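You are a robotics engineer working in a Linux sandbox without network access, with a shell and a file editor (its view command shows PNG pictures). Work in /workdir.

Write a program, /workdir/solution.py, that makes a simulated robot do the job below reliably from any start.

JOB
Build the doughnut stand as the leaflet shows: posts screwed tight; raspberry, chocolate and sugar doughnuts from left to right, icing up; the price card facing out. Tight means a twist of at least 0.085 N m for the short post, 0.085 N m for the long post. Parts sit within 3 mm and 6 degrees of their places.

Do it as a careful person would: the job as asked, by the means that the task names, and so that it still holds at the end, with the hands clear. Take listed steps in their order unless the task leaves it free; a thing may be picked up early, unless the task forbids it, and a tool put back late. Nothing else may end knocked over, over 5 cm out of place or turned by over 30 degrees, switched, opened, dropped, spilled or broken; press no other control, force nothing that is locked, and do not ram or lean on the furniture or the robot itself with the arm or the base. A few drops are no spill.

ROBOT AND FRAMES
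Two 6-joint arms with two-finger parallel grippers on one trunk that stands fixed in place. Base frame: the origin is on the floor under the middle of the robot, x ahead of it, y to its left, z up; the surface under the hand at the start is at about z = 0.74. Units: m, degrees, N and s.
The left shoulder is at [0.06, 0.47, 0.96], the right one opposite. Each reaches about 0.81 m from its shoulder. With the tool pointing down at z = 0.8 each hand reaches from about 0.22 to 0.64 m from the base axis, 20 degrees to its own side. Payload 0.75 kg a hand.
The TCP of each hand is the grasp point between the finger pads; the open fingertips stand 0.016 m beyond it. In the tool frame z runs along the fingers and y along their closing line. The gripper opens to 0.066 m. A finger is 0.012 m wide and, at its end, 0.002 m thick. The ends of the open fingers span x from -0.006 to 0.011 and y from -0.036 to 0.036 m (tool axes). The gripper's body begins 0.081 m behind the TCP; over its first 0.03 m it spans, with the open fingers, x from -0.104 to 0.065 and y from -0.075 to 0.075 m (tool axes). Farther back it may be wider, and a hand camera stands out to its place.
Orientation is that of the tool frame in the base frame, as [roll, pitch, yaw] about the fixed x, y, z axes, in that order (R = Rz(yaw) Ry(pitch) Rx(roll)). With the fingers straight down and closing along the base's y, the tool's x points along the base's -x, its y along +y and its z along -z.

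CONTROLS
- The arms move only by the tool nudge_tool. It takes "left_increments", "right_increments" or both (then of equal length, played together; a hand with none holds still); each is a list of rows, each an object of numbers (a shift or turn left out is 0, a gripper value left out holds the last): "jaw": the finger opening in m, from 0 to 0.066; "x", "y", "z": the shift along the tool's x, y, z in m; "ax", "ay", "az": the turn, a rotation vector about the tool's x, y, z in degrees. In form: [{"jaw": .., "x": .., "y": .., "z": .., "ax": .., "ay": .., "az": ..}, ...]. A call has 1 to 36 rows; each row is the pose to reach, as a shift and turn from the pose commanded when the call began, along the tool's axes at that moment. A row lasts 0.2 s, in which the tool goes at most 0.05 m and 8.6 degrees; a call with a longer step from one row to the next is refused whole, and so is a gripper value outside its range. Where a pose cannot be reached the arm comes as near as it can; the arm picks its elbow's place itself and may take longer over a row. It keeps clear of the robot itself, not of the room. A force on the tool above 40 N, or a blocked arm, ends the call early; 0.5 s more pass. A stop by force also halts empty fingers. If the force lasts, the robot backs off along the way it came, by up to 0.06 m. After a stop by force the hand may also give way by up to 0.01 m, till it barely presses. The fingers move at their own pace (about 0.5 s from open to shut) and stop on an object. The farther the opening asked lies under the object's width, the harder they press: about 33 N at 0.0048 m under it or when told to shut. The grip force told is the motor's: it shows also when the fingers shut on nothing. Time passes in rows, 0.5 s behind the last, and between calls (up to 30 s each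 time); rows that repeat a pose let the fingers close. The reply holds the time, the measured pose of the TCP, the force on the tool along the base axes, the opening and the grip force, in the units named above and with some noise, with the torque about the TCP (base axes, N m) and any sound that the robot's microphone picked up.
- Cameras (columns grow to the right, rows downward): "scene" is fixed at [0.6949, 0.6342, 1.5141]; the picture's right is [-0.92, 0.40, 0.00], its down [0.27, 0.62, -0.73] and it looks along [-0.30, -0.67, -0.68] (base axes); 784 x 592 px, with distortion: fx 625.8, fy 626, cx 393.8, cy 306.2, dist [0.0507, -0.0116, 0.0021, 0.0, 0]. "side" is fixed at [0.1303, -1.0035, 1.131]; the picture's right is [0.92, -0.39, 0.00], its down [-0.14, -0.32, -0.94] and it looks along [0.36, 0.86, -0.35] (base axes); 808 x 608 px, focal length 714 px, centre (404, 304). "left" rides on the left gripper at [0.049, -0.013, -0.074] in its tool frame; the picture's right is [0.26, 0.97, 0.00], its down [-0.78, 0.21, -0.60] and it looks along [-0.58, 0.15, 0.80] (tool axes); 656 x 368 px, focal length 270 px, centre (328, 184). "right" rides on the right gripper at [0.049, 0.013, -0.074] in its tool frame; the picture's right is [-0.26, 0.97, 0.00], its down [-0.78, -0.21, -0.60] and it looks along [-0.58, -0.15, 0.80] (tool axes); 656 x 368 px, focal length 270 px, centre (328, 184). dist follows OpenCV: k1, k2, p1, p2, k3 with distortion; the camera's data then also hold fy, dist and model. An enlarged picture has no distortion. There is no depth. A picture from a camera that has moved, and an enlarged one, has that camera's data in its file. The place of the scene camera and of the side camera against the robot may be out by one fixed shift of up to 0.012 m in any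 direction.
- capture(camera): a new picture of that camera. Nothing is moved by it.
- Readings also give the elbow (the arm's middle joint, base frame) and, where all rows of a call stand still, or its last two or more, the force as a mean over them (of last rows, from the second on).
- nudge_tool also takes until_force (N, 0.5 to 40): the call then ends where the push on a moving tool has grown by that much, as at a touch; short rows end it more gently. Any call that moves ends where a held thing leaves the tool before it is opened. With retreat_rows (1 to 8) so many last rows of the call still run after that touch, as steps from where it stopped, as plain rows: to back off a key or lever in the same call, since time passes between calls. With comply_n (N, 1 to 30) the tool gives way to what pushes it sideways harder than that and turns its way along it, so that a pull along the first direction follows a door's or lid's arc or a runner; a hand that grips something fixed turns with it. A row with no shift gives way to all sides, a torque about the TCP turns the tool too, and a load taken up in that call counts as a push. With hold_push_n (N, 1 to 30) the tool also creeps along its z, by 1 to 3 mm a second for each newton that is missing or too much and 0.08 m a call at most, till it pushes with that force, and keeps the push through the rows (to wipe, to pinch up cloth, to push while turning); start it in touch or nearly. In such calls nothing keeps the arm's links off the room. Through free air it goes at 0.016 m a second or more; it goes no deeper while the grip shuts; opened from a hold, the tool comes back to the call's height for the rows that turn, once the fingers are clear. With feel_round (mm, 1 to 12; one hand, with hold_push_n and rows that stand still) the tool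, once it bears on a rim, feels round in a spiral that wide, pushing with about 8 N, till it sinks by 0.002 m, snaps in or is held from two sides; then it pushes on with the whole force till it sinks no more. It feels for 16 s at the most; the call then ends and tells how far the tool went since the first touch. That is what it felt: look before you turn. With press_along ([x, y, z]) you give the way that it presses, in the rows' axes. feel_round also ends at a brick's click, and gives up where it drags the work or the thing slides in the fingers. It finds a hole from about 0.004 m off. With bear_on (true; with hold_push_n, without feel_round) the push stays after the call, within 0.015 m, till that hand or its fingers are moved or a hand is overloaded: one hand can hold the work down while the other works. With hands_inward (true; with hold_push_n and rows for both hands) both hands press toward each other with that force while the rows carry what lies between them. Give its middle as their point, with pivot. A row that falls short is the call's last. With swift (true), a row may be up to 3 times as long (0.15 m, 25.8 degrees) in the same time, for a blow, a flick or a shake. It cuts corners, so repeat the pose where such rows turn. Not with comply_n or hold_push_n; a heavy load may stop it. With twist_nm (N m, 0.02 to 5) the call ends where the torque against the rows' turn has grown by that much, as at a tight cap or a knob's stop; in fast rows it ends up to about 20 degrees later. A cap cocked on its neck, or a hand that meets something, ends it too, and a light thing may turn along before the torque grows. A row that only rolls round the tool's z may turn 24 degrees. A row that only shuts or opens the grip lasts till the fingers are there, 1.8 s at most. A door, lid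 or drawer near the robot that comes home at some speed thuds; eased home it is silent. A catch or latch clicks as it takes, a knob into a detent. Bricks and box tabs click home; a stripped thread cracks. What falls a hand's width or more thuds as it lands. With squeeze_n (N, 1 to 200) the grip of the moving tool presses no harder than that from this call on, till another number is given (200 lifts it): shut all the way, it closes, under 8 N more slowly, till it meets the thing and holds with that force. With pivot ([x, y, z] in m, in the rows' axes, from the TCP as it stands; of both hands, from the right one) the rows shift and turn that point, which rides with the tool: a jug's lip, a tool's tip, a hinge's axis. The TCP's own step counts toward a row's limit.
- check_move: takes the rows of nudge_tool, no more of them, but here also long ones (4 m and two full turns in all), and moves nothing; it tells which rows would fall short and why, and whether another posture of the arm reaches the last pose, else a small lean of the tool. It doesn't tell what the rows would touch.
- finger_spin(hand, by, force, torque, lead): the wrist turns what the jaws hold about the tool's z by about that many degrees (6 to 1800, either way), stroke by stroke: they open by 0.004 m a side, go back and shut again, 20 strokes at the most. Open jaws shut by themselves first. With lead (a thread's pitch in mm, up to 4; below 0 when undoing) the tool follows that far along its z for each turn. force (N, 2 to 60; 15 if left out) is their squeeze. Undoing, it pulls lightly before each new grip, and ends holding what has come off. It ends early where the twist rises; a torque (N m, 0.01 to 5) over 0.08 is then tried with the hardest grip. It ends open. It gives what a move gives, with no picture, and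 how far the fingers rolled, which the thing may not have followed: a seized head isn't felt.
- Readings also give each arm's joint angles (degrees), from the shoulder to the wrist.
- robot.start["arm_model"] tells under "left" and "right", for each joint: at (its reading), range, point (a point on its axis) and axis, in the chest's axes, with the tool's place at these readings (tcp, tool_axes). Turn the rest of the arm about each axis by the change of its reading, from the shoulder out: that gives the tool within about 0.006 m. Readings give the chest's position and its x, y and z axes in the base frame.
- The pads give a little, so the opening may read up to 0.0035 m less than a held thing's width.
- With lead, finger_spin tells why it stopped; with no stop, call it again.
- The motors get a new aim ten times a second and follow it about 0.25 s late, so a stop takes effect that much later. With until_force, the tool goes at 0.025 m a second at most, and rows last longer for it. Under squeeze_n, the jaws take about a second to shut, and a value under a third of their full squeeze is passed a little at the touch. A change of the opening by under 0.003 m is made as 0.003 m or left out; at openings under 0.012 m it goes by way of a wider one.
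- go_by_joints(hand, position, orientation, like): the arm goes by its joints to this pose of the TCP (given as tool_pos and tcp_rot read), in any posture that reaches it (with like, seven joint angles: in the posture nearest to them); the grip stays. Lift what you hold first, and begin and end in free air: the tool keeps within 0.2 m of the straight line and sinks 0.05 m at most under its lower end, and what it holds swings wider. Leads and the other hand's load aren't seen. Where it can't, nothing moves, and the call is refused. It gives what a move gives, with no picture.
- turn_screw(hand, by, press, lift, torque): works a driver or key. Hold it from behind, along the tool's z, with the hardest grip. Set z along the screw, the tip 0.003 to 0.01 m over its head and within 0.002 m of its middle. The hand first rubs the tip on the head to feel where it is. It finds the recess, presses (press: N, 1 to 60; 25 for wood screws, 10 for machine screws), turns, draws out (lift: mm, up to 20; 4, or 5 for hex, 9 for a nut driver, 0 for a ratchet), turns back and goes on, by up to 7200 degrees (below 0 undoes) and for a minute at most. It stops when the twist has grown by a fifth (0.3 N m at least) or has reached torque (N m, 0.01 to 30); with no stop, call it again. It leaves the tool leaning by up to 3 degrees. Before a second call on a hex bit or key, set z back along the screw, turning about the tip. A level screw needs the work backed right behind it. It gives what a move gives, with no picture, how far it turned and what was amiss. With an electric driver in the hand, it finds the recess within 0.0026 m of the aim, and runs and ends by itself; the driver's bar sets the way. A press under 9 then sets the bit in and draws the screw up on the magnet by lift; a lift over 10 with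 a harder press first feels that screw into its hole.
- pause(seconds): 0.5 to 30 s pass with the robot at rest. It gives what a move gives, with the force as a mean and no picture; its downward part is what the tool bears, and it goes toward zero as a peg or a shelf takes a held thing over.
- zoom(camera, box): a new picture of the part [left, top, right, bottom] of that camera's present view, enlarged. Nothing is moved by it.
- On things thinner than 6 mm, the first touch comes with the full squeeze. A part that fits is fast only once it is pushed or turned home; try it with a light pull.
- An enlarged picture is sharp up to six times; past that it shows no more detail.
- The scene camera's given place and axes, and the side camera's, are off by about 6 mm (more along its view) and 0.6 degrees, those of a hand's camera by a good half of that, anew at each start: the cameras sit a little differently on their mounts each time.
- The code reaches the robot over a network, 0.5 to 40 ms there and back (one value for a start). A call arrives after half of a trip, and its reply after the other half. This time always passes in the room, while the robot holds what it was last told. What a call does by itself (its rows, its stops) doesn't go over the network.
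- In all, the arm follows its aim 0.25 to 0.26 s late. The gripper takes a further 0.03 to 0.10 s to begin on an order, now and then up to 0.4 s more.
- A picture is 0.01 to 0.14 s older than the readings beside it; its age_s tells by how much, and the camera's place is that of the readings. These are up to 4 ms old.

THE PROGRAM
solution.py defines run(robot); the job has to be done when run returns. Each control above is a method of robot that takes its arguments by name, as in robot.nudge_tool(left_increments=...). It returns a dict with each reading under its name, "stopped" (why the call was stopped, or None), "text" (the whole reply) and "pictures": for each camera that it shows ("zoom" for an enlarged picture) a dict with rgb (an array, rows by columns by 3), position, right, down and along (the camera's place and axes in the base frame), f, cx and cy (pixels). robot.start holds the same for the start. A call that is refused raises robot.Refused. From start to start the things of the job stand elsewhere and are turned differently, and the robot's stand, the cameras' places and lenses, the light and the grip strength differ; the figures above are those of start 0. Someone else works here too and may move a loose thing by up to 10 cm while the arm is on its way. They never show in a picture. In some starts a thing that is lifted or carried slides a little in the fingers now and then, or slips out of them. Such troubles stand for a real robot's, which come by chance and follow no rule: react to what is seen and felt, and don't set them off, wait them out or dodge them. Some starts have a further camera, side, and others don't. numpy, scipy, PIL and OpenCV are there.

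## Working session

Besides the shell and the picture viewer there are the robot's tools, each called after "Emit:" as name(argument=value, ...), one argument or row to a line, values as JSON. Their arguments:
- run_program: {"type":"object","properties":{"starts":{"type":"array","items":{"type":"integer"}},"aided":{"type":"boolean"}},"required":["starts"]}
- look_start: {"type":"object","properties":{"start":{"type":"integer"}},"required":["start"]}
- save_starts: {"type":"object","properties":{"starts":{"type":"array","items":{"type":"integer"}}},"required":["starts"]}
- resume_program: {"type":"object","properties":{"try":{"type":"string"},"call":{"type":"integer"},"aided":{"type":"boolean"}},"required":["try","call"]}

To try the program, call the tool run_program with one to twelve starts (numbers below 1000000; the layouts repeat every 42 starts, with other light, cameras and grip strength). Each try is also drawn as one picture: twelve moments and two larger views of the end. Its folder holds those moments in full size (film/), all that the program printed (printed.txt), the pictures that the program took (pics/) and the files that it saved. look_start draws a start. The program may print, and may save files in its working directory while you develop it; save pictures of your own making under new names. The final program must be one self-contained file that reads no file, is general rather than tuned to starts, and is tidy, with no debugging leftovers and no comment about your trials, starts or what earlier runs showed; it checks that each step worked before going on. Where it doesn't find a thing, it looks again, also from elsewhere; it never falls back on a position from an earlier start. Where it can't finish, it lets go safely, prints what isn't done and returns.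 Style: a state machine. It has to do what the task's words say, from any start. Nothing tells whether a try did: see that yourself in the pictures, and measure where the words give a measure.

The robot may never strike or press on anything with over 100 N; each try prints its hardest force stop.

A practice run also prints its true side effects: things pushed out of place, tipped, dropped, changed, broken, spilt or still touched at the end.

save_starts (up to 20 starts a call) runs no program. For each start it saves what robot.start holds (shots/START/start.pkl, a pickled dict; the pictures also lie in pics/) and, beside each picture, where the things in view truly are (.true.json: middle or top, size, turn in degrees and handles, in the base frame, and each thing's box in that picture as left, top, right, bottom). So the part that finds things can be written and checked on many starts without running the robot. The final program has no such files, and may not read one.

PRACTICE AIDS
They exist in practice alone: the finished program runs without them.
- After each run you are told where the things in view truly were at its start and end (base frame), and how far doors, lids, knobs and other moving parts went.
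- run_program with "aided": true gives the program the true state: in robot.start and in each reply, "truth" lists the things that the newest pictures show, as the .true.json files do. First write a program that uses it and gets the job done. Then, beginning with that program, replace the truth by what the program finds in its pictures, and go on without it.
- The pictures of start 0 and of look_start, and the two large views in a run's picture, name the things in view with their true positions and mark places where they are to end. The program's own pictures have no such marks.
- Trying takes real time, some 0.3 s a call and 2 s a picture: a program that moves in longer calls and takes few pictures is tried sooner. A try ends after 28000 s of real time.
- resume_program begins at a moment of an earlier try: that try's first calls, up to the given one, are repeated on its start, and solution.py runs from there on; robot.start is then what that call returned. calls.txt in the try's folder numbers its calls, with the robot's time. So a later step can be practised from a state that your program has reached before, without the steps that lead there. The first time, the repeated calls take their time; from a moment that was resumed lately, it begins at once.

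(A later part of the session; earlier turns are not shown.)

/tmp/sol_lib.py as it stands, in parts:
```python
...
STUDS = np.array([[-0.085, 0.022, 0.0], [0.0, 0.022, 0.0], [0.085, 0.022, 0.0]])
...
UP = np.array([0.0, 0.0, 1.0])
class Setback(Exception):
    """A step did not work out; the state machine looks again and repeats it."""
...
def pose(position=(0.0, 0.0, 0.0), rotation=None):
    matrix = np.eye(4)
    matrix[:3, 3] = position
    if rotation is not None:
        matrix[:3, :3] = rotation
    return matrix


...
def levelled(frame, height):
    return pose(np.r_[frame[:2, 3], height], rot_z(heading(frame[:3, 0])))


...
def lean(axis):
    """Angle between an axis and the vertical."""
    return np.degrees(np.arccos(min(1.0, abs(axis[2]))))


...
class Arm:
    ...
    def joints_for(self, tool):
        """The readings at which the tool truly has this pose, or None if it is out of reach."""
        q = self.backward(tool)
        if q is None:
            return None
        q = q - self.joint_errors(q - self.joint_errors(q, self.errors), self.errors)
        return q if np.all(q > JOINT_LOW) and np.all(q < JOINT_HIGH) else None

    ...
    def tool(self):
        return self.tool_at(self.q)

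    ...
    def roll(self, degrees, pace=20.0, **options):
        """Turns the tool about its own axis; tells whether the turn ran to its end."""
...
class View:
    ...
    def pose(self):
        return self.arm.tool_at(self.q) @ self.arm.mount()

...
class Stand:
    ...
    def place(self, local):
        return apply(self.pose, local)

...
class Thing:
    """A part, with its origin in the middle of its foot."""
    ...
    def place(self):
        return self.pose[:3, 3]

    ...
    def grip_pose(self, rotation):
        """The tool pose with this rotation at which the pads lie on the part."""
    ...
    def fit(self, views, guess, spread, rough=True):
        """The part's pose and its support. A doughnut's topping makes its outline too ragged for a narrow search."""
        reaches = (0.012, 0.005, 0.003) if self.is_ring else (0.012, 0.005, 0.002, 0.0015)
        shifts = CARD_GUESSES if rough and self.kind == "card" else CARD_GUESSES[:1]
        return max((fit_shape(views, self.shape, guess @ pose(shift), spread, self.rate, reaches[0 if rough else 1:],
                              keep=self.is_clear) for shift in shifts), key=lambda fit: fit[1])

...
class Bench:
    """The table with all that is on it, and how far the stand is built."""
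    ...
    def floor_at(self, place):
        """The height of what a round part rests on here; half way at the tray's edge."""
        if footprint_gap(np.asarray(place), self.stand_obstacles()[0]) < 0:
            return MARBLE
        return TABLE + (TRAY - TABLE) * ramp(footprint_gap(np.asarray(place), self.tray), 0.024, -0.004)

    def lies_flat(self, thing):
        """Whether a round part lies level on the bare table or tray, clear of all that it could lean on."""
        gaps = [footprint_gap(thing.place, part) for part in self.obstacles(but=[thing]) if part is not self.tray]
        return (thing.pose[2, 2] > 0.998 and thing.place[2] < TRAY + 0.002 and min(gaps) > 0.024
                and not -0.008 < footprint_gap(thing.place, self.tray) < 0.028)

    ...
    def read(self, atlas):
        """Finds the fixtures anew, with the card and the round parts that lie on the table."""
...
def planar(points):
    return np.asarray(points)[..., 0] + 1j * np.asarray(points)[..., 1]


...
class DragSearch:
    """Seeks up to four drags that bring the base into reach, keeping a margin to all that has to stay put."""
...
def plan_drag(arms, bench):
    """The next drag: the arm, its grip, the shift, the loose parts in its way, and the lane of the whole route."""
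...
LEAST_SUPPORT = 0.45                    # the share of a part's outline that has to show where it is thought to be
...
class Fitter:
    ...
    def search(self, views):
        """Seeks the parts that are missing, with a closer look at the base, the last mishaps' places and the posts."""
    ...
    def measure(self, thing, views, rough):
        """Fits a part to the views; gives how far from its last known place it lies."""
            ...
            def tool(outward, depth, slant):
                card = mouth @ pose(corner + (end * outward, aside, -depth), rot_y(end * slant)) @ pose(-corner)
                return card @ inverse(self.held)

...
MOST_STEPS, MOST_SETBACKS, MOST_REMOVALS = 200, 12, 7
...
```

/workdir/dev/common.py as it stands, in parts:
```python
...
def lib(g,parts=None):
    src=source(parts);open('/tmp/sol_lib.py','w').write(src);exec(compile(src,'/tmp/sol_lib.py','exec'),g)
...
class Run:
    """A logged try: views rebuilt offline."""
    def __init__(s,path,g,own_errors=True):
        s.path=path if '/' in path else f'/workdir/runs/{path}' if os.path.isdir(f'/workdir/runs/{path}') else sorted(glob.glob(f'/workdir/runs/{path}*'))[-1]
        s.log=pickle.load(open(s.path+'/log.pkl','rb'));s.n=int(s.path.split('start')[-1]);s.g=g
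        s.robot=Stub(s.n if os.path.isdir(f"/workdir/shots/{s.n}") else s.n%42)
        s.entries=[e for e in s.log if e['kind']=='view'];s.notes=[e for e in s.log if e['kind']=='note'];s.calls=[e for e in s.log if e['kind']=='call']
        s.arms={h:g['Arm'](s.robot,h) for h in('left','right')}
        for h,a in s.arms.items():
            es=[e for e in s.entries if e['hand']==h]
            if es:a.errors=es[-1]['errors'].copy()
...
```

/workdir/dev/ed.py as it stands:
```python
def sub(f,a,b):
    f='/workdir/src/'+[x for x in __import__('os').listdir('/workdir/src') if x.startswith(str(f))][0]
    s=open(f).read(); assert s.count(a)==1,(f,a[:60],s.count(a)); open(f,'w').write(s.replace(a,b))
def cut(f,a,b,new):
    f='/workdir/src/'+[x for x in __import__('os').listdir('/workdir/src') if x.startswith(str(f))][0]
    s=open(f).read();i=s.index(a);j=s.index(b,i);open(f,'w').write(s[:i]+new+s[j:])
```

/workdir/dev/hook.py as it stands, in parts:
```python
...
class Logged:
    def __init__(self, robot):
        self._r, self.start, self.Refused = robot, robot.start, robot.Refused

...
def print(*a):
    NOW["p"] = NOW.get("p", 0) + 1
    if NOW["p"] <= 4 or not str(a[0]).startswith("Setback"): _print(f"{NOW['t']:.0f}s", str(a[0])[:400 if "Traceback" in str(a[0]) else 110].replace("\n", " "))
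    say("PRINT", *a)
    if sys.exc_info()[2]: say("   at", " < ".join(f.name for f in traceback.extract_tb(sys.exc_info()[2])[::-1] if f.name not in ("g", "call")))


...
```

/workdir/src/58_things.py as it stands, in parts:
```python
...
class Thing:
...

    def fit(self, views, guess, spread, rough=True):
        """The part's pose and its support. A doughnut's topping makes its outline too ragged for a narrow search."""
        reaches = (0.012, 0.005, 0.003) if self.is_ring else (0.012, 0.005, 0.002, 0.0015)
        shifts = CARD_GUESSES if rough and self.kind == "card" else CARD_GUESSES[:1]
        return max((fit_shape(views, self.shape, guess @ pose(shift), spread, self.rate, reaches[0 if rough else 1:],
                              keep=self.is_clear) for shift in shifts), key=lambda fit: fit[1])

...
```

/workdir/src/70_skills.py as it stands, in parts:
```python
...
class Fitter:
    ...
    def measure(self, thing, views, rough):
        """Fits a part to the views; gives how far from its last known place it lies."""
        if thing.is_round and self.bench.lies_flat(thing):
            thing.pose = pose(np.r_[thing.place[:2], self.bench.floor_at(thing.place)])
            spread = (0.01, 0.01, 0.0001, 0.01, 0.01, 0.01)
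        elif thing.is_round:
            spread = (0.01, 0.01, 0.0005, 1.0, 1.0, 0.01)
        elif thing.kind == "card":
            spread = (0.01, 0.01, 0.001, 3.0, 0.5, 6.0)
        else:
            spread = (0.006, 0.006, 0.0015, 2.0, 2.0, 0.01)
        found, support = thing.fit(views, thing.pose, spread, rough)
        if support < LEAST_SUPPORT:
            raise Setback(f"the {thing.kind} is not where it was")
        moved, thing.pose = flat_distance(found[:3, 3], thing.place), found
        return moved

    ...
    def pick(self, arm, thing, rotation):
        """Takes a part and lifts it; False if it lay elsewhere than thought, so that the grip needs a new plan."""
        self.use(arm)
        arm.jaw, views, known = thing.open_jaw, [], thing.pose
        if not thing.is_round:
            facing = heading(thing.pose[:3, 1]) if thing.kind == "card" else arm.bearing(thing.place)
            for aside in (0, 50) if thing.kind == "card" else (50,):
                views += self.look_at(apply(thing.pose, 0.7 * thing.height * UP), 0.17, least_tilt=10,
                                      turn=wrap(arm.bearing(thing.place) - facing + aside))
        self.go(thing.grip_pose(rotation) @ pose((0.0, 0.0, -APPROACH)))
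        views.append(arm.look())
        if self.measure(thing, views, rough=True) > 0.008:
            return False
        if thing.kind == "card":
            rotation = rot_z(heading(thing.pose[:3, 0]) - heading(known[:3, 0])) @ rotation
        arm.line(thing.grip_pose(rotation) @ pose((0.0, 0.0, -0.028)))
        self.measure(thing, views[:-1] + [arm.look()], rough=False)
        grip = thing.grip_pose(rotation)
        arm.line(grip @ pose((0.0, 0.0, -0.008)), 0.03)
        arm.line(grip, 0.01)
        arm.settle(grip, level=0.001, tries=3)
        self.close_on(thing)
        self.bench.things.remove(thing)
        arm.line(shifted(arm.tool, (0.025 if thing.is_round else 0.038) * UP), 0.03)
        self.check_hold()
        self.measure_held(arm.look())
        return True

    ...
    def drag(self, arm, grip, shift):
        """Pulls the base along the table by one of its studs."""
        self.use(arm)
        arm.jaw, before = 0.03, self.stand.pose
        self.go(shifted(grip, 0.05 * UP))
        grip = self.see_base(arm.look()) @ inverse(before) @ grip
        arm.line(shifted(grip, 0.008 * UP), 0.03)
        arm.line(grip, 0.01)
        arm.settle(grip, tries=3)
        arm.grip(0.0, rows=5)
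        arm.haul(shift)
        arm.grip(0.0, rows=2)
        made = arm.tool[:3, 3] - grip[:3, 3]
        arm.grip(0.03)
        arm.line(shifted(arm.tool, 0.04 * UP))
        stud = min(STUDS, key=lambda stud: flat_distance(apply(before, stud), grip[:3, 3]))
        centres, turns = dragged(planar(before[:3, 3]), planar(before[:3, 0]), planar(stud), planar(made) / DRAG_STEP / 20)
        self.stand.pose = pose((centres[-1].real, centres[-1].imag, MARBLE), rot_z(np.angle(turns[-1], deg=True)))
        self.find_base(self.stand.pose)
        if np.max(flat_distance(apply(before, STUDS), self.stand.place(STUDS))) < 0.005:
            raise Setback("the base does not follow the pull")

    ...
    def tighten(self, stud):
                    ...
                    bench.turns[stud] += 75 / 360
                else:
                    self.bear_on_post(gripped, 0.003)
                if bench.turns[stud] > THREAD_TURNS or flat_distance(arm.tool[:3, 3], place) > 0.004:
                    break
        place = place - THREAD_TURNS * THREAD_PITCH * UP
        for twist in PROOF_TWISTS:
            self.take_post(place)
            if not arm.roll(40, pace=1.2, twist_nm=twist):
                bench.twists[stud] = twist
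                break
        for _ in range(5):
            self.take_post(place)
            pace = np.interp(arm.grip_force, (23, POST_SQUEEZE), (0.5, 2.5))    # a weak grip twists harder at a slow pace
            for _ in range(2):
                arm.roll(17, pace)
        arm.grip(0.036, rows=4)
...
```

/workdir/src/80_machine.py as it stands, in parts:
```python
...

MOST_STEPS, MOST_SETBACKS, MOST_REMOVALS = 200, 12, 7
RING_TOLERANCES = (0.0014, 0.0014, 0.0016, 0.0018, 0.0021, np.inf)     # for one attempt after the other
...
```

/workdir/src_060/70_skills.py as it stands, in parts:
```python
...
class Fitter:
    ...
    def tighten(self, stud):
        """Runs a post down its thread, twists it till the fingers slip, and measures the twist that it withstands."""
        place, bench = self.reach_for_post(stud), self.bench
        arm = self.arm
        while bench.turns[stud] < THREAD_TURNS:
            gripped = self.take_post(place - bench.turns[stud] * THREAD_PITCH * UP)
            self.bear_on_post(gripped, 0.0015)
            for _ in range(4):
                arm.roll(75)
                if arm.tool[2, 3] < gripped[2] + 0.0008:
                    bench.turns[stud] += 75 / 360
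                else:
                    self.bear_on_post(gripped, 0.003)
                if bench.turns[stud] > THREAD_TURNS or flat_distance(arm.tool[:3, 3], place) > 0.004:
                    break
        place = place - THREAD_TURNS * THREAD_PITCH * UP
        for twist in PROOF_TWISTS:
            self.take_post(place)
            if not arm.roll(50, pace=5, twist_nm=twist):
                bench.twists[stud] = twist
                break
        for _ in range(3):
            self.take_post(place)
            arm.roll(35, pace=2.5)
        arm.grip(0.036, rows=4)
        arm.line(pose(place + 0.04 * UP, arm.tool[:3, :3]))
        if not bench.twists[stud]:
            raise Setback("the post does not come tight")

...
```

```bash
cd /workdir && sed -n 1,38p src/65_plan.py; sed -n 255,400p src/65_plan.py
```

```text
# ---------------------------------------------------------------- planning: how to take a part and how to put it
APPROACH, UPRIGHT_REACH, WRIST_REACH, MOST_MOVES = 0.065, 0.567, 156, 5
TILTS = (0, 10, 20, 30, 38, 45, 50)
SLAB_SPOTS = block((-0.12, -0.03, 0.0), (0.12, 0.05, 0.0), 0.03)


def awkwardness(arm, tools, opening, obstacles, caution=1.0):
    """What it costs to pass through these tool poses; infinite if it cannot be done with the due margins."""
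    joints = [arm.joints_for(tool) for tool in tools]
    if any(q is None for q in joints):
        return np.inf
    spare = np.minimum(joints - JOINT_LOW - (0, 0, 6, 0, 0, 0), JOINT_HIGH - joints).min()
    if spare < 2.0 * caution:
        return np.inf
    points = hand_points(opening)
    placed = np.array([apply(tool, points) for tool in tools])
    room = clearance(placed, obstacles).min()
    if room < 0.003 * caution or placed[..., 2].min() < TABLE - 0.001 or placed[:, :len(HAND_BODY), 2].min() < TABLE + 0.014:
        return np.inf
    return (4 * ramp(room, 0.016, 0.003) ** 2 + 2 * ramp(spare, 16.0, 2.0)
            + abs(joints[0][3]) / 60 + abs(joints[0][5]) / 150)


def cheapest(options):
    """Of (cost, choice) pairs the one that costs least; (inf, None) if none can be done."""
    return min((option for option in options if option[0] < np.inf), key=lambda option: option[0],
               default=(np.inf, None))


def pick_options(arm, bench, thing, tilt, without=(), caution=1.0):
    """The cost and the tool rotation of each grip on a part with this tilt, maybe without some of its neighbours."""
    obstacles = bench.obstacles(but=(thing, *without), under=thing.place)
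    for rotation in thing.grip_rotations(tilt):
        grip = thing.grip_pose(rotation)
        tools = [grip @ pose((0.0, 0.0, -back)) for back in (0.0, 0.02, APPROACH)] + [shifted(grip, 0.04 * UP)]
        yield awkwardness(arm, tools, thing.open_jaw, obstacles, caution) + 4 * abs(rotation[2, 1]), rotation


# ---------------------------------------------------------------- planning: how to drag the base into reach
# Places on the table and the slab's turn are complex numbers here.
DRAG_STEP, DRAG_RADIUS = 0.01, 0.11     # the radius sets how readily the slab turns when it is pulled
DRAG_GRIPS = [(turn, tilt) for tilt in (0, 20, 35) for turn in (90, -90, 60, -60, 120, -120)]
SLAB_RIM = np.array([x + 1j * y for x, y, _ in block(-SLAB / 2, SLAB / 2, 0.03)
                     if np.isclose(abs(x), SLAB[0] / 2) or np.isclose(abs(y), SLAB[1] / 2)])
SLAB_RIM = np.unique(SLAB_RIM)


def planar(points):
    return np.asarray(points)[..., 0] + 1j * np.asarray(points)[..., 1]


def out_of_reach(centre, turn, bench):
    """By how much the slab lies too far off, too near the leaflet or the trunk, or too far turned, to be worked on.

    One of the hands has to stand upright over each stud, and the left one has to bring the posts and the card.
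    Its wrist turns less than a full turn, so the card can be brought any way round only if it can be taken both ways.
    """
    places = centre[..., None] + turn[..., None] * planar(np.vstack([STUDS, SLOT]))
    left, right = (places - planar(SHOULDERS[hand]) for hand in ("left", "right"))
    ahead = ((planar(bench.leaflet[:3, 3]) - places) / planar(bench.leaflet[:3, 0])).real
    reversed_grip = abs(np.angle(-planar(bench.holder[:3, 0]) / planar(bench.holder[:3, 3] - SHOULDERS["left"]), deg=True))
    wrist = np.minimum(np.abs(np.angle(turn[..., None] / left[..., 3:], deg=True)), reversed_grip) - WRIST_REACH
    return np.max([np.minimum(abs(left), abs(right)) - UPRIGHT_REACH, abs(left) - (0.65, 0.65, 0.65, 0.575), 0.08 - ahead,
                   0.235 - places.real, np.broadcast_to(0.002 * wrist, places.shape)], axis=(0, -1))


def dragged(centre, turn, stud, way, steps=20):
    """The slab's centres and turns, a step apart, while a stud is pulled the given way."""
    centres, turns = [], []
    for _ in range(steps):
        lever = turn * stud
        turn = turn * np.exp(1j * (np.conj(lever) * way).imag * DRAG_STEP / (DRAG_RADIUS ** 2 + np.abs(lever) ** 2))
        centre = centre + lever + way * DRAG_STEP - turn * stud
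        centres.append(centre)
        turns.append(turn)
    return np.stack(centres, -1), np.stack(turns, -1)


def drag_grip(arms, bench, stud, shift):
    """The arm and the tool pose with which a stud is best pulled; it closes along the way, or nearly so."""
    obstacles = bench.obstacles(under=bench.stand.place(STUDS[stud] + STUD_HEIGHT * UP))

    def option(arm, turn, tilt):
        rotation = tool_rotation(heading(shift) + turn, tilt)
        tips = bench.stand.place(STUDS[stud]) + (0.003 + 0.0055 * np.sin(np.radians(tilt))) * UP
        grip = pose(tips + 0.005 * UP - rotation @ (FINGERTIP - 0.005 * UP), rotation)
        tools = [shifted(grip, part * shift + rise * UP) for part in (0.0, 0.5, 1.0) for rise in (0.0, 0.05)]
        return awkwardness(arm, tools, 0.03, obstacles) + tilt / 15 + abs(abs(turn) - 90) / 20, (arm, grip)

    return cheapest(option(arm, *grip) for arm in arms for grip in DRAG_GRIPS)[1]


class DragSearch:
    """Seeks up to four drags that bring the base into reach, keeping a margin to all that has to stay put."""

    def __init__(self, arms, bench, margin, overhang):
        self.arms, self.bench, self.margin = arms, bench, margin
        self.start = planar(bench.stand.pose[:3, 3]), planar(bench.stand.pose[:3, 0])
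        self.gaps = np.min([footprint_gap(MAP, part) for part in bench.fixtures()]
                           + [bench.margins + margin + overhang], axis=0)
        self.things = [thing for thing in bench.things if thing.is_round]
        self.places = planar(np.reshape([thing.place for thing in self.things], (-1, 3)))
        self.studs, self.ways = np.broadcast_arrays(planar(STUDS)[:, None], np.exp(1j * np.radians(np.arange(0, 360, 15))))
        x, y, yaw = np.mgrid[-35:36, -35:36, -36:37]
        centres, turns = self.start[0] + 0.01 * (x + 1j * y), self.start[1] * np.exp(1j * np.radians(5 * yaw))
        goals = np.array([self.arrived(*row) & (self.room(*row) >= margin) for row in zip(centres, turns)])
        self.to_go = 0.01 * ndimage.distance_transform_edt(~goals)

    def arrived(self, centres, turns):
        return out_of_reach(centres, turns, self.bench) < -0.008

    def room(self, centres, turns):
        rim = centres[..., None] + turns[..., None] * SLAB_RIM
        return at_place(self.gaps, np.stack([rim.real, rim.imag], -1)).min(-1)

    def nearness(self, centres, turns):
        local = (self.places - centres[..., None]) / turns[..., None]
        return np.hypot(np.maximum(np.abs(local.real) - SLAB[0] / 2, 0), np.maximum(np.abs(local.imag) - SLAB[1] / 2, 0))

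    def cell(self, centre, turn):
        shift = (centre - self.start[0]) / 0.01
        return tuple(np.clip(np.rint([shift.real + 35, shift.imag + 35, np.angle(turn / self.start[1], deg=True) / 5 + 36]),
                             0, np.array(self.to_go.shape) - 1).astype(int))

    def grippable(self, starts, ends):
        """Whether one arm with one grip reaches both ends of a pull."""
        can = np.zeros(ends.shape, bool)
        for arm in self.arms:
            for turn, tilt in DRAG_GRIPS:
                slant = HAND_LENGTH * np.sin(np.radians(tilt)) * np.exp(1j * np.radians(turn))
                wrist = planar(arm.shoulder) + slant * self.ways
                can |= (np.abs(starts - wrist) < 0.575)[..., None] & (np.abs(ends - wrist[..., None]) < 0.575)
        return can

    def expand(self, cost, centre, turn, swept, route):
        """All that one more drag leads to, each with whether it is in reach."""
        centres, turns = dragged(centre, turn, self.studs, self.ways)
        here = np.array([centre]), np.array([turn])
        free = self.room(centres, turns) >= min(self.margin, self.room(*here)[0] - 0.001)
        free = np.logical_and.accumulate(free, axis=-1)
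        free &= self.grippable(centre + turn * self.studs, centres + turns * self.studs[..., None])
        free[..., 0] = False
        met = self.nearness(centres, turns) < np.minimum(RING_RADIUS + 0.014, self.nearness(*here)[0] - 0.002)
        met = np.logical_or.accumulate(met, axis=-2)
        costs = cost + 1 + 8 * DRAG_STEP * np.arange(centres.shape[-1]) + 1.2 * (met & ~swept).sum(-1)
        arrived = self.arrived(centres, turns)
        for index in map(tuple, np.argwhere(free)):
            run = np.s_[index[0], index[1], :index[2] + 1]
            leg = (index[0], self.ways[index[:2]], centres[run], turns[run], met[index])
            yield arrived[index], (costs[index], centres[index], turns[index], swept | met[index], route + [leg])

    def routes(self):
        """Routes into reach, the cheapest first. A leg is a stud, a way, the slab's poses and the parts it meets."""
        frontier, plans, visited = [(0.0, *self.start, np.zeros(len(self.things), bool), [])], [], set()
        for _ in range(4):
            reached = [entry for node in frontier for entry in self.expand(*node)]
            plans += [node for arrived, node in reached if arrived]
            bound, frontier = min((node[0] for node in plans), default=np.inf), []
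            underway = [(self.cell(*node[1:3]), node) for arrived, node in reached if not arrived and node[0] + 1 < bound]
            for cell, node in sorted(underway, key=lambda entry: entry[1][0] + 45 * self.to_go[entry[0]]):
                if len(frontier) < 60 and tuple(np.array(cell) // 2) not in visited:
                    visited.add(tuple(np.array(cell) // 2))
                    frontier.append(node)
        return [node[-1] for node in sorted(plans, key=lambda node: node[0])]


def plan_drag(arms, bench):
    """The next drag: the arm, its grip, the shift, the loose parts in its way, and the lane of the whole route."""
    for margin, overhang in ((0.016, -0.008), (0.008, 0.01), (0.003, 0.04)):
        search = DragSearch(arms, bench, margin, overhang)
        for route in search.routes()[:200]:
            stud, way, centres, _, met = route[0]
            shift = DRAG_STEP * len(centres) / np.ceil(len(centres) / 10) * np.array([way.real, way.imag, 0.0])
            grip = drag_grip(arms, bench, stud, shift)
            if grip is not None:
                lane = [prism((centre.real, centre.imag), MARBLE, SLAB[:2] / 2, yaw=np.angle(turn, deg=True))
                        for leg in route for centre, turn in zip(leg[2][::-2], leg[3][::-2])]
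                return *grip, shift, [search.things[k] for k in np.flatnonzero(met)], lane
    raise Setback("there is no way to drag the base into reach")
```

```bash
cd /workdir/dev && grep -c "does not follow" ../runs/0[4-6]*/printed.txt | grep -v ":0"; cat > t164.py <<'EOF'
import glob,re,numpy as np
S={'left':np.array([60,470.]),'right':np.array([60,-470.])}
rows=[]
for p in sorted(glob.glob('/workdir/runs/0[3-6]*/trace.txt')):
    if int(p.split('/')[-2][:3])<37:continue
    L=open(p).read().splitlines();base=None
    for i,l in enumerate(L):
        b=re.search(r'base \[(.*?)\] (-?\d+)',l)
        if b:base=np.array(b[1].split(),float),float(b[2])
        m=re.search(r'drag (\w+) \[(.*?)\] tilt (\d+)',l)
        if not m or base is None:continue
        sh=np.array(m[2].split(),float)[:2];h=None
        for k in L[i+1:i+8]:
            x=re.search(r'hauled \[(.*?)\]',k)
            if x:h=np.array(x[1].split(),float)[:2];break
        if h is None:continue
        a=np.radians(base[1]);R=np.array([[np.cos(a),-np.sin(a)],[np.sin(a),np.cos(a)]])
        studs=[base[0]+R@(x,22) for x in(-85,0,85)];u=sh/np.linalg.norm(sh)
        nb=None
        for k in L[i+1:i+12]:
            b=re.search(r'   base \[(.*?)\] (-?\d+)',k)
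            if b:nb=np.array(b[1].split(),float),float(b[2]);break
        if nb is None:continue
        a=np.radians(nb[1]);R=np.array([[np.cos(a),-np.sin(a)],[np.sin(a),np.cos(a)]])
        j=np.argmin([np.linalg.norm(nb[0]+R@(x,22)-h) for x in(-85,0,85)]);s=studs[j]
        r=s-S[m[1]];d=np.linalg.norm(r);tang=abs(r[0]*u[1]-r[1]*u[0])/d
        rows.append((tang*(d/1e3)**2,p.split('/')[-2],m[1],d,tang,r@u/d,np.linalg.norm(sh),(h-s)@u))
rows.sort()
for lo,hi in zip([0,.1,.2,.25,.3,.33,.36,.39],[.1,.2,.25,.3,.33,.36,.39,1]):
    s=[r for r in rows if lo<=r[0]<hi];f=np.array([r[7]/r[6] for r in s])
    print(lo,hi,len(s),'share made: median %.2f'%np.median(f) if s else '','under half',(f<.5).sum(),sorted({r[1].replace('start','') for r in s if r[7]/r[6]<.5}))
EOF
python3 t164.py; ls ../shots | wc -l; ls t1*.py | tr '\n' ' '; grep -l "plan_drag" *.py
```

```text
../runs/045_start60/printed.txt:1
../runs/049_start48/printed.txt:1
../runs/060_start32/printed.txt:1
../runs/064_start32/printed.txt:4
0 0.1 54 share made: median 0.97 under half 0 []
0.1 0.2 52 share made: median 0.98 under half 0 []
0.2 0.25 7 share made: median 0.99 under half 0 []
0.25 0.3 33 share made: median 0.98 under half 2 ['049_45', '059_99']
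0.3 0.33 7 share made: median 0.89 under half 2 ['039_31', '058_73']
0.33 0.36 25 share made: median 0.81 under half 10 ['038_31', '039_31', '041_50', '045_50', '058_73', '064_32', '064_87']
0.36 0.39 38 share made: median 0.48 under half 21 ['038_14', '041_50', '045_50', '054_44', '058_86', '059_86', '064_32']
0.39 1 21 share made: median 0.22 under half 12 ['045_60', '045_90', '049_48', '057_71', '058_71', '064_32', '064_48']
92
t1.py t10.py t100.py t101.py t102.py t103.py t104.py t105.py t106.py t107.py t108.py t109.py t11.py t110.py t111.py t112.py t113.py t114.py t115.py t116.py t117.py t118.py t119.py t12.py t120.py t121.py t122.py t123.py t124.py t125.py t126.py t127.py t128.py t129.py t13.py t130.py t131.py t132.py t133.py t134.py t135.py t136.py t137.py t138.py t139.py t14.py t140.py t141.py t142.py t143.py t15.py t150.py t151.py t16.py t160.py t161.py t162.py t163.py t164.py t17.py t18.py t14.py
```

```bash
cd /workdir/dev && sed -n 1,30p ../src/10_head.py; sed -n 1,30p ../src/60_bench.py; grep -n "def lean" -A4 ../src/20_geom.py; grep -n "def levelled" -A4 ../src/20_geom.py; cat resume.py; grep -n "Thing, \"fit\"\|\"measure\"" hook.py; grep -n "\.fit(" ../src/*.py
```

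```text
"""Builds the doughnut stand of the leaflet."""
from enum import Enum, auto

import cv2
import numpy as np
from scipy import ndimage
from scipy.optimize import least_squares
from scipy.spatial.transform import Rotation

# ---------------------------------------------------------------- the parts (m)
TABLE = 0.740
TRAY = TABLE + 0.006
SLAB = np.array([0.270, 0.130, 0.025])
MARBLE = TABLE + 0.028
# Places on the stand: origin in the middle of the marble's top, -y towards the customer.
STUDS = np.array([[-0.085, 0.022, 0.0], [0.0, 0.022, 0.0], [0.085, 0.022, 0.0]])
STUD_HEIGHT = 0.017
SLOT = np.array([0.0, -0.048, 0.0])
BRASS = np.array([0.074, 0.012, 0.011])
DISC_RADIUS, DISC_HEIGHT = 0.029, 0.009
RING_RADIUS, RING_HEIGHT = 0.029, 0.021
POST_RADIUS, FERRULE = 0.007, 0.011
POST_LENGTHS = {"short post": 0.085, "long post": 0.106}
THREAD_START = DISC_HEIGHT + 0.004      # a post's foot over the marble when its thread begins to bite
THREAD_TURNS, THREAD_PITCH = 4.0, 0.001
CARD = np.array([0.060, 0.003, 0.046])
RACK, RACK_HOLES, RACK_FLOOR = np.array([0.180, 0.060, 0.030]), (-0.06, 0.0, 0.06), 0.008
HOLDER, HOLDER_FLOOR = np.array([0.076, 0.052, 0.012]), 0.012
LEAFLET, LEAFLET_LEAN = np.array([0.43, 0.30]), 0.25
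# What goes on each stud, from left to right as the customer sees it.
# ---------------------------------------------------------------- what is known of the table
SURVEY_SPOTS = ((0.33, 0.55), (0.50, 0.58), (0.66, 0.52), (0.68, 0.28), (0.50, 0.32), (0.33, 0.28),
                (0.33, 0.02), (0.50, 0.04), (0.66, 0.02))
FLOORS = (TABLE + 0.002, TABLE + 0.014, MARBLE, MARBLE + 0.012)     # the heights at which a fallen part is sought
BLANKET = prism((0.5, 0.0), 0.875, (2.0, 2.0))              # covers all that stands on the table, but the leaflet
FAR_SIDE = prism((1.11, 0.0), 1.05, (0.5, 1.0), slope=0.3)  # covers the leaflet, wherever it stands


def box_on_table(frame, size):
    return prism(frame[:3, 3], TABLE + size[2], size[:2] / 2, yaw=heading(frame[:3, 0]))


def footprint_gap(places, obstacle):
    """The level distance from places to an obstacle's foot."""
    points = np.concatenate([places[..., :2], np.full(places.shape[:-1] + (1,), TABLE - 1.0)], -1)
    return clearance(points[..., None, :], [np.r_[obstacle[:8], 0.0]])


class Bench:
    """The table with all that is on it, and how far the stand is built."""

    def __init__(self):
        self.stand, self.things = Stand(), []
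        self.rack = self.holder = self.leaflet = self.tray = self.margins = None
        self.built = [[], [], []]                   # the kinds of the parts on each stud, from the bottom up
        self.turns = [0.0, 0.0, 0.0]                # how far each post has been turned
        self.twists = [0.0, 0.0, 0.0]               # the twist that each post was felt to withstand
        self.card_in_slot = self.inspected = False
        self.offsets = [0.0, 0.0, 0.0]              # how far each top doughnut lay off its post's middle at the end
        self.awry = [False, False, False]           # whether each stack has a wrong doughnut, or a shifted lower one
53:def lean(axis):
54-    """Angle between an axis and the vertical."""
55-    return np.degrees(np.arccos(min(1.0, abs(axis[2]))))
56-
57-
32:def levelled(frame, height):
33-    return pose(np.r_[frame[:2, 3], height], rot_z(heading(frame[:3, 0])))
34-
35-
36-def from_twist(twist):
# resume.py RUN CALL [experiments]: builds solution.py that goes on from the last snapshot at or before CALL
import sys,pickle,zlib,base64,glob;sys.path.insert(0,'/workdir/dev')
import numpy as np
from common import source
def build(snap,names):
    blob=base64.b64encode(zlib.compress(pickle.dumps(snap))).decode()
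    s=source()+open('/workdir/dev/hook.py').read()+f'\nimport zlib,base64\nSNAP=pickle.loads(zlib.decompress(base64.b64decode("{blob}")))\n'+''.join(open(f'/workdir/dev/{a}.py').read() for a in names)
    compile(s,'solution.py','exec');open('/workdir/solution.py','w').write(s);print('resume at call',snap['call'],snap.get('state'),len(s)//1000,'kB')
if __name__=='__main__':
    log=pickle.load(open(sorted(glob.glob(f'/workdir/runs/{sys.argv[1]}*'))[-1]+'/log.pkl','rb'))
    snap=[e for e in log if e.get('what')=='snap' and e['call']<=int(sys.argv[2])][-1]
    v=[e for e in log if e.get('what')=='bench'][-1]['veins'];v=v if isinstance(v,dict) else dict(left=v,right=v)
    snap['bench']['veins']={h:x.astype(np.float16) for h,x in v.items()}
    build(snap,sys.argv[3:])
73:wrap_call(Thing, "fit", after=_fit)
../src/58_things.py:142:            return self.fit(views, self.pose, (0.006, 0.006, 0.006, 8.0, 8.0, 0.01))
../src/58_things.py:145:        return max((self.fit(views, guess, (0.01, 0.01, 0.01, 15.0, 15.0, 0.01)) for guess in guesses), key=lambda fit: fit[1])
../src/70_skills.py:177:        found, support = thing.fit(views, thing.pose, spread, rough)
```

```bash
cd /workdir/dev && cat > e.py <<'EOF'
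from ed import sub
sub(10,'''from enum import Enum, auto
''','''from enum import Enum, auto
from itertools import product
''')
sub(70,'''arm.roll(40, pace=1.2, twist_nm=twist)''','''arm.roll(50, pace=5, twist_nm=twist)''')
sub(58,'''    def fit(self, views, guess, spread, rough=True):''','''    def fit(self, views, guess, spread, rough=True, whole=False):''')
sub(58,'''                              keep=self.is_clear) for shift in shifts), key=lambda fit: fit[1])''',
'''                              keep=None if whole else self.is_clear) for shift in shifts), key=lambda fit: fit[1])''')
sub(70,'''        """Fits a part to the views; gives how far from its last known place it lies."""
        if thing.is_round and self.bench.lies_flat(thing):
            thing.pose = pose(np.r_[thing.place[:2], self.bench.floor_at(thing.place)])
            spread = (0.01, 0.01, 0.0001, 0.01, 0.01, 0.01)
''','''        """Fits a part to the views; gives how far from its last known place it lies.

        Seen at a glancing angle, a disc's size tells its distance better than the table's height does.
        """
        is_flat = thing.is_round and self.bench.lies_flat(thing)
        glancing = is_flat and thing.kind == "disc" and lean(self.arm.tool[:3, 2]) > 15.0
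        if is_flat:
            thing.pose = pose(np.r_[thing.place[:2], self.bench.floor_at(thing.place)])
            spread = (0.01, 0.01, 0.003 if glancing else 0.0001, 0.01, 0.01, 0.01)
''')
sub(70,'''        found, support = thing.fit(views, thing.pose, spread, rough)
        if support < LEAST_SUPPORT:
            raise Setback(f"the {thing.kind} is not where it was")
''','''        found, support = thing.fit(views, thing.pose, spread, rough, whole=glancing)
        if support < LEAST_SUPPORT:
            raise Setback(f"the {thing.kind} is not where it was")
        if glancing and rough:
            found = levelled(found, thing.place[2])
''')
sub(70,'''        if self.measure(thing, views, rough=True) > 0.008:
            return False
''','''        moved = self.measure(thing, views, rough=True)
        if moved > 0.008 or arm.joints_for(thing.grip_pose(rotation) @ pose(min(moved, 0.002) * UP)) is None:
            return False
''')
sub(70,'''            raise Setback("the base does not follow the pull")''','''            self.bench.base_sticks = True
            raise Setback("the base does not follow the pull")''')
sub(60,'''        self.card_in_slot = self.inspected = False''','''        self.base_sticks = self.card_in_slot = self.inspected = False''')
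sub(65,'''SLAB_RIM = np.array([x + 1j''','''DRAG_MARGINS = ((0.016, -0.008), (0.008, 0.01), (0.003, 0.04))      # to the fixtures, and beyond the table's edge
EASY_STRAIN = 0.32
SLAB_RIM = np.array([x + 1j''')
sub(65,'''def drag_grip(arms, bench, stud, shift):''','''def strain(arm, places, ways):
    """A measure of how far an arm gives under a pull: hardly along itself, but much sideways when it is stretched out."""
    reach = places - planar(arm.shoulder)
    return np.abs((ways * np.conj(reach)).imag * reach)


def drag_grip(arms, bench, stud, shift):''')
sub(65,'''    def __init__(self, arms, bench, margin, overhang):
        self.arms, self.bench, self.margin = arms, bench, margin
''','''    def __init__(self, arms, bench, margin, overhang, most_strain):
        self.arms, self.bench, self.margin, self.most_strain = arms, bench, margin, most_strain
''')
sub(65,'''        """Whether one arm with one grip reaches both ends of a pull."""
        can = np.zeros(ends.shape, bool)
        for arm in self.arms:
''','''        """Whether one arm with one grip reaches both ends of a pull, and has the strength for it."""
        can = np.zeros(ends.shape, bool)
        for arm in self.arms:
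            strong = strain(arm, starts, self.ways) < self.most_strain
''')
sub(65,'''                can |= (np.abs(starts - wrist) < 0.575)[..., None] &''','''                can |= (strong & (np.abs(starts - wrist) < 0.575))[..., None] &''')
sub(65,'''    for margin, overhang in ((0.016, -0.008), (0.008, 0.01), (0.003, 0.04)):
        search = DragSearch(arms, bench, margin, overhang)
''','''    for margins, most_strain in product(DRAG_MARGINS, [EASY_STRAIN] * bench.base_sticks + [np.inf]):
        search = DragSearch(arms, bench, *margins, most_strain)
''')
sub(65,'''            grip = drag_grip(arms, bench, stud, shift)
''','''            strong = [arm for arm in arms if strain(arm, planar(bench.stand.place(STUDS[stud])), way) < most_strain]
            grip = drag_grip(strong, bench, stud, shift)
''')
sub(80,'''MOST_STEPS, MOST_SETBACKS, MOST_REMOVALS = 200, 12, 7''','''MOST_STEPS, MOST_SETBACKS, MOST_REMOVALS = 240, 18, 7''')
EOF
python3 e.py; sed -n 55,76p hook.py; sed -n 100,197p hook.py
```

```text
            if after: after(r, *a, **k)
            return r
        finally: TAG[0] = old
    if owner is None: globals()[name] = g
    else: setattr(owner, name, g)


def _fit(r, t, views, guess, spread, reaches=True, **k):
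    if TAG[0] != "study": say("   fit", t.kind, "held" if k.get("frame") else "", mm(inverse(guess) @ r[0]), "s%.2f" % r[1])
    note(what="fit", thing=t.kind, views=[v.index for v in views], guess=guess, found=r[0], support=r[1], held=bool(k.get("frame")), tag=TAG[0], spread=spread, reaches=reaches)
def _veins(r, view, guess, *a, **k):
    if TAG[0] != "calibrate": say("   veins", r[1], mm(inverse(guess) @ r[0])[[0, 1, 2, 5]]); note(what="veins", guess=guess, found=r[0], n=r[1])
def _bench(r, b, atlas):
    say("bench", {k: len(b.loose(k)) for k in KINDS}, "base", b.stand.pose[:2, 3] * 1e3, round(heading(b.stand.pose[:3, 0])))
    note(what="bench", views=[v.index for v in atlas.views], **state_of(b))
def state_of(b):
    d = {k: v for k, v in vars(b).items() if k not in ("stand", "things")}
    return pickle.loads(pickle.dumps(dict(d, pose=b.stand.pose, veins=b.stand.veins, things=[(t.kind, t.pose) for t in b.things])))
wrap_call(Thing, "fit", after=_fit)
def _held(r, t, view, held):
    say("   held", t.kind, (r[0][:3, 3] - held[:3, 3]) * 1e3, mm(r[0] @ inverse(held))[3:], "s%.2f" % r[1])
    note(what="fit", thing=t.kind, views=[view.index], guess=held, found=r[0], support=r[1], held=True, tag=TAG[0])
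def dev_main(body):
    def run(robot):
        try:
            body(Logged(robot))
        except Exception:
            print(traceback.format_exc(limit=-3))
        _print("calls", NOW["n"], "t", NOW["t"], "views", nviews(), "cpu", round(time.process_time()), "MB", __import__("resource").getrusage(0).ru_maxrss // 1024)
        pickle.dump(LOG, open("log.pkl", "wb")); open("trace.txt", "w").write("\n".join(TRACE) + "\n")
    return run


def snapshot(job):
    f = job.fitter
    d = state_of(job.bench); d["veins"] = None
    d["extra"] = [{k: v for k, v in vars(t).items() if k not in ("rate", "shape")} for t in job.bench.things]
    return dict(bench=d, arms=[{k: pickle.loads(pickle.dumps(getattr(a, k))) for k in ("errors", "lag_trim", "jaw", "table_tint", "command", "load")} for a in f.arms],
                arm=f.arms.index(f.arm), thing=f.thing and (f.thing.kind, f.thing.pose), held=f.held, call=NOW["n"] + NOW.get("base", 0))


def restore(robot, snap):
    robot.start = dict(robot.start, pictures={h: robot.capture(camera=h)["pictures"][h] for h in ("left", "right")})
    job = Job(robot); f, b = job.fitter, job.bench
    d = dict(snap["bench"])
    b.stand.pose, b.stand.veins = d.pop("pose"), {h: v.astype(np.float32) for h, v in d.pop("veins").items()}
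    b.things = [Thing(k, p) for k, p in d.pop("things")]
    for t, e in zip(b.things, d.pop("extra", [])): vars(t).update(e)
    d.pop('racked', 0); d.pop('card_in_holder', 0)
    vars(b).update(d)
    for a, s in zip(f.arms, snap["arms"]): vars(a).update(s); b.stand.tips[a] = None
    f.arm, f.thing, f.held = f.arms[snap["arm"]], snap["thing"] and Thing(*snap["thing"]), snap["held"]
    NOW["base"] = snap["call"]; job.surveys = 1
    note(what="bench", views=[], **state_of(b))
    return job


wrap_call(Job, "next_step", after=lambda r, j: (note(what="snap", state=r.name, **snapshot(j)), say("== call", NOW["n"] + NOW.get("base", 0), r.name)))


def full(robot):
    if "SNAP" in globals():
        job = restore(robot, SNAP); survey = job.states[State.SURVEY]
        def once():
            job.states[State.SURVEY] = survey
            return job.next_step()
        job.states[State.SURVEY] = once
    else:
        job = Job(robot)
    try: job.work()
    finally: note(what="end", **state_of(job.bench))


run = dev_main(full)
wrap_call(Arm, "haul", after=lambda r, a, s: say("   hauled", a.tool[:3, 3] * 1e3, a.reply[a.hand + "_force"], a.opening))
wrap_call(Fitter, "put_aside", tag=True, before=lambda f: say("put_aside"))


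def _stack(r, f, stud):
    t = None
    if r is not None and NOW["truth"]:
        p = f.stand.place(r.place) + 0.0105 * UP
        c = [x for x in NOW["truth"] if "dough" in x["name"] and np.linalg.norm(np.array(x["centre"]) - p) < 0.013]
        refs = [x["centre"][:2] for x in NOW["truth"] if ("disc" in x["name"] or "post" in x["name"]) and flat_distance(x["centre"], p) < 0.013]
        refs += [apply(pose(np.r_[x["centre"][:2], 0], rot_z(x["yaw"])), STUDS[stud])[:2] for x in NOW["truth"] if "base" in x["name"]]
        if c and refs: t = (np.array(c[0]["centre"][:2]) - np.mean(refs, 0)) * 1e3
    say("   stack", stud, len(f.bench.built[stud]) - 2, r and r.kind, r and (f.stand.pose[:3, :3] @ (r.place - STUDS[stud]))[:2] * 1e3, "true", t)
wrap_call(Fitter, "read_stack", tag=True, after=_stack)
wrap_call(Fitter, "retake_ring", tag=True, after=lambda r, f, *a: say("   retaken", r is not None, f.arm.hand, "tilt %.0f" % lean(f.arm.tool[:3, 2]), f.arm.opening))


def true_near(p):
    c = sorted((x for x in NOW["truth"] or [] if "centre" in x), key=lambda x: np.linalg.norm(np.array(x["centre"]) - p))[:1]
    return c and {k: v for k, v in c[0].items() if k not in ("box", "handles", "boxes")}
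wrap_call(Fitter, "study", tag=True, after=lambda r, f, t: (say("study", r, t.kind, t.middle * 1e3, "lean %.0f to %.0f" % (lean(t.pose[:3, 2]), heading(t.pose[:3, 2])), true_near(t.middle)), note(what="study", thing=t.kind, found=t.pose, ok=r)))
wrap_call(Bench, "seek", after=lambda r, b, k, v: (say("seek", k, [t.middle * 1e3 for t in r]), note(what="seek", thing=k, views=[x.index for x in v], **state_of(b))))
wrap_call(Bench, "read_posts", after=lambda r, b, a: say("posts", [t.kind for t in b.things if t.kind in POSTS], b.built))
wrap_call(Fitter, "check_card", tag=True, after=lambda r, f: say("card in slot", f.bench.card_in_slot))
wrap_call(Fitter, "search", tag=True)
wrap_call(None, "fit_shape", after=lambda r, views, shape, guess, *a, **k: TAG[0] == "check_card" and shape is CARD_SHAPE and say("card fit", len(views), mm(inverse(guess) @ r[0]), "s%.2f" % r[1]))


def true_ring(stand, local):
    p = stand.place(local) + 0.0105 * UP
    c = [x for x in NOW["truth"] or [] if "dough" in x["name"] and np.linalg.norm(np.array(x["centre"]) - p) < 0.013]
    return np.r_[np.array(c[0]["centre"][:2]) * 1e3, c[0]["yaw"]] if c else np.full(3, np.nan)
def _upset(f, stud, top): NOW["stand"] = f.stand
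wrap_call(Fitter, "is_upset", tag=True, before=_upset, after=lambda r, f, stud, top: r and say("UPSET", stud))
wrap_call(Fitter, "take_off", tag=True, before=lambda f, stud, top: say("take_off", stud))
def _flank(r, s, view, base, place):
    s.true = true_ring(NOW["stand"], place); s.index = view.index; note(what="flank", base=base, place=place, true=s.true)
def _find(r, s, view, base):
    t = true_ring(NOW["stand"], s.place) - s.true
    say("   flank", view.arm.hand, round(s.place[2] / RING_HEIGHT + 0.5), "like %.2f" % r[0], (base[:3, :3] @ r[1])[:2] * 1e3, "true", t)
    note(what="flank_find", base=base, before=s.index, place=s.place, true=t)
wrap_call(Flank, "__init__", after=_flank)
wrap_call(Flank, "find", after=_find)
```

```bash
cd /workdir/dev && cat > t165.py <<'EOF'
from common import *
import time
lib(globals())
for name,which in(('064_start32',(0,5,8,12,15)),('064_start48',(0,1,2)),('058_start71',(0,1,2)),('059_start86',(0,1))):
    R=Run(name,globals());snaps=[e for e in R.notes if e['what']=='snap' and e['state']=='PLACE_BASE']
    for k in which:
        if k>=len(snaps):continue
        s=snaps[k];b=Bench();d=dict(s['bench']);b.stand.pose=d.pop('pose');d.pop('veins')
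        b.things=[Thing(k_,p) for k_,p in d.pop('things')];d.pop('extra');vars(b).update(d)
        arms=[R.arms['left'],R.arms['right']];out=[]
        for b.base_sticks in(False,True):
            t=time.time();arm,grip,shift,met,lane=plan_drag(arms,b)
            out.append('%s %s strain %.2f met %d lane %d %.1fs'%(arm.hand,(shift[:2]*1e3).round(),strain(arm,planar(grip[:3,3]),planar(shift)/np.linalg.norm(shift)),len(met),len(lane),time.time()-t))
        print(name,s['call'],(b.stand.pose[:2,3]*1e3).round(),' | '.join(out))
EOF
mkdir -p /tmp/x; ls ../shots | tr '\n' ' ' | cut -c1-300; echo; sed -i 's/else s.n%42)/else s.n%42%32)/' common.py; OMP_NUM_THREADS=1 timeout 500 python3 t165.py
```

```text
0 1 10 100 101 102 103 104 105 106 107 108 109 11 110 111 12 13 14 15 16 17 18 19 2 20 21 22 23 24 25 26 27 28 29 3 30 31 4 42 43 44 45 46 47 48 49 5 50 51 52 53 54 55 56 57 58 59 6 60 61 62 63 64 65 66 67 68 69 7 70 71 72 73 8 84 85 86 87 88 89 9 90 91 92 93 94 95 96 97 98 99 

064_start32 94 [546. -68.] right [-48.  27.] strain 0.40 met 0 lane 13 1.8s | right [-87.  23.] strain 0.31 met 0 lane 13 1.6s
064_start32 229 [504. -58.] right [-42.  42.] strain 0.38 met 0 lane 10 1.7s | left [-39.  10.] strain 0.25 met 0 lane 10 1.5s
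064_start32 406 [499. -52.] right [-42.  42.] strain 0.39 met 0 lane 9 1.6s | left [-29.   8.] strain 0.24 met 0 lane 10 1.4s
064_start32 670 [488. -41.] right [-26.  15.] strain 0.37 met 0 lane 9 1.7s | left [-26.  15.] strain 0.13 met 0 lane 9 1.3s
064_start32 740 [479. -33.] right [-49.  49.] strain 0.38 met 0 lane 9 1.2s | left [-25.  43.] strain 0.08 met 0 lane 8 1.1s
064_start48 93 [501.  81.] right [-48.  27.] strain 0.41 met 1 lane 6 0.8s | left [-58.  16.] strain 0.22 met 1 lane 6 0.8s
064_start48 112 [501.  81.] right [-48.  27.] strain 0.41 met 0 lane 6 0.4s | left [-58.  16.] strain 0.22 met 0 lane 6 0.4s
064_start48 139 [495.  82.] left [-71.  71.] strain 0.03 met 0 lane 5 0.4s | left [-71.  71.] strain 0.03 met 0 lane 5 0.4s
058_start71 90 [486.  96.] right [-78.  45.] strain 0.43 met 0 lane 5 0.4s | left [-78.  45.] strain 0.11 met 0 lane 5 0.3s
058_start71 118 [476. 103.] left [-40.  69.] strain 0.10 met 0 lane 4 0.4s | left [-40.  69.] strain 0.10 met 0 lane 4 0.4s
059_start86 104 [554. -68.] right [-71.  71.] strain 0.39 met 1 lane 11 1.4s | right [-53.  14.] strain 0.32 met 0 lane 12 1.4s
059_start86 239 [554. -68.] right [-71.  71.] strain 0.39 met 1 lane 11 1.6s | left [-97.  26.] strain 0.20 met 1 lane 12 1.3s
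```

```bash
cd /workdir && python3 dev/resume.py 064_start96 227
```

```text
resume at call 227 DISCS 831 kB
```

Emit:
resume_program(
  try="064_start96",
  call=227,
  aided=true,
)

```text
start 96: the program ran to its end; ended at 2179 s after 1049 calls; force stops 0; side effects: none; picture: runs/065_start96/film.png
truly, at the start (base frame, m): marble stand base middle [0.474, 0.026, 0.762], turned 93.0 degrees; price card middle [0.361, 0.228, 0.775], turned -99.0 degrees; slate disc middle [0.349, 0.076, 0.744], turned -79.0 degrees; mini raspberry doughnut middle [0.47, -0.322, 0.756], turned 102.0 degrees; mini raspberry doughnut middle [0.649, -0.254, 0.756], turned -104.0 degrees; mini raspberry doughnut middle [0.342, -0.499, 0.75], turned 170.0 degrees; slate disc middle [0.663, -0.086, 0.744], turned -143.0 degrees; mini chocolate doughnut middle [0.387, -0.34, 0.756], turned -57.0 degrees; mini chocolate doughnut middle [0.535, -0.22, 0.756], turned 10.0 degrees; mini chocolate doughnut middle [0.572, -0.386, 0.756], turned 77.0 degrees; mini chocolate doughnut middle [0.452, -0.239, 0.756], turned 144.0 degrees; slate disc middle [0.692, 0.301, 0.744], turned -41.0 degrees; mini sugar doughnut middle [0.489, -0.405, 0.756], turned -149.0 degrees; mini sugar doughnut middle [0.693, -0.412, 0.754], turned -95.0 degrees; mini sugar doughnut middle [0.553, -0.303, 0.756], turned -15.0 degrees; short post middle [0.553, 0.281, 0.79], turned -123.0 degrees
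truly, at the end (base frame, m): marble stand base middle [0.36, 0.033, 0.762], turned 91.0 degrees; price card middle [0.408, 0.032, 0.791], turned 91.0 degrees; slate disc middle [0.339, -0.052, 0.772], turned -68.0 degrees; mini raspberry doughnut middle [0.338, -0.053, 0.808], turned 102.0 degrees; mini raspberry doughnut middle [0.339, -0.052, 0.829], turned -62.0 degrees; mini raspberry doughnut middle [0.338, -0.052, 0.787], turned -148.0 degrees; slate disc middle [0.337, 0.117, 0.772], turned -113.0 degrees; mini chocolate doughnut middle [0.339, 0.034, 0.808], turned -21.0 degrees; mini chocolate doughnut middle [0.338, 0.033, 0.85], turned 97.0 degrees; mini chocolate doughnut middle [0.336, 0.034, 0.829], turned 116.0 degrees; mini chocolate doughnut middle [0.337, 0.033, 0.787], turned 165.0 degrees; slate disc middle [0.338, 0.032, 0.772], turned -69.0 degrees; mini sugar doughnut middle [0.337, 0.117, 0.808], turned 127.0 degrees; mini sugar doughnut middle [0.337, 0.117, 0.829], turned -15.0 degrees; mini sugar doughnut middle [0.338, 0.118, 0.787], turned 19.0 degrees; short post middle [0.339, -0.053, 0.819], turned -152.0 degrees
1492s Setback in CENTRE: the right arm was stopped: stopped in row 9 (right hand): the held thing left the tool; the
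2179s The doughnut stand is built.
calls 1049 t 2178.8 views 184 cpu 78 MB 476
```

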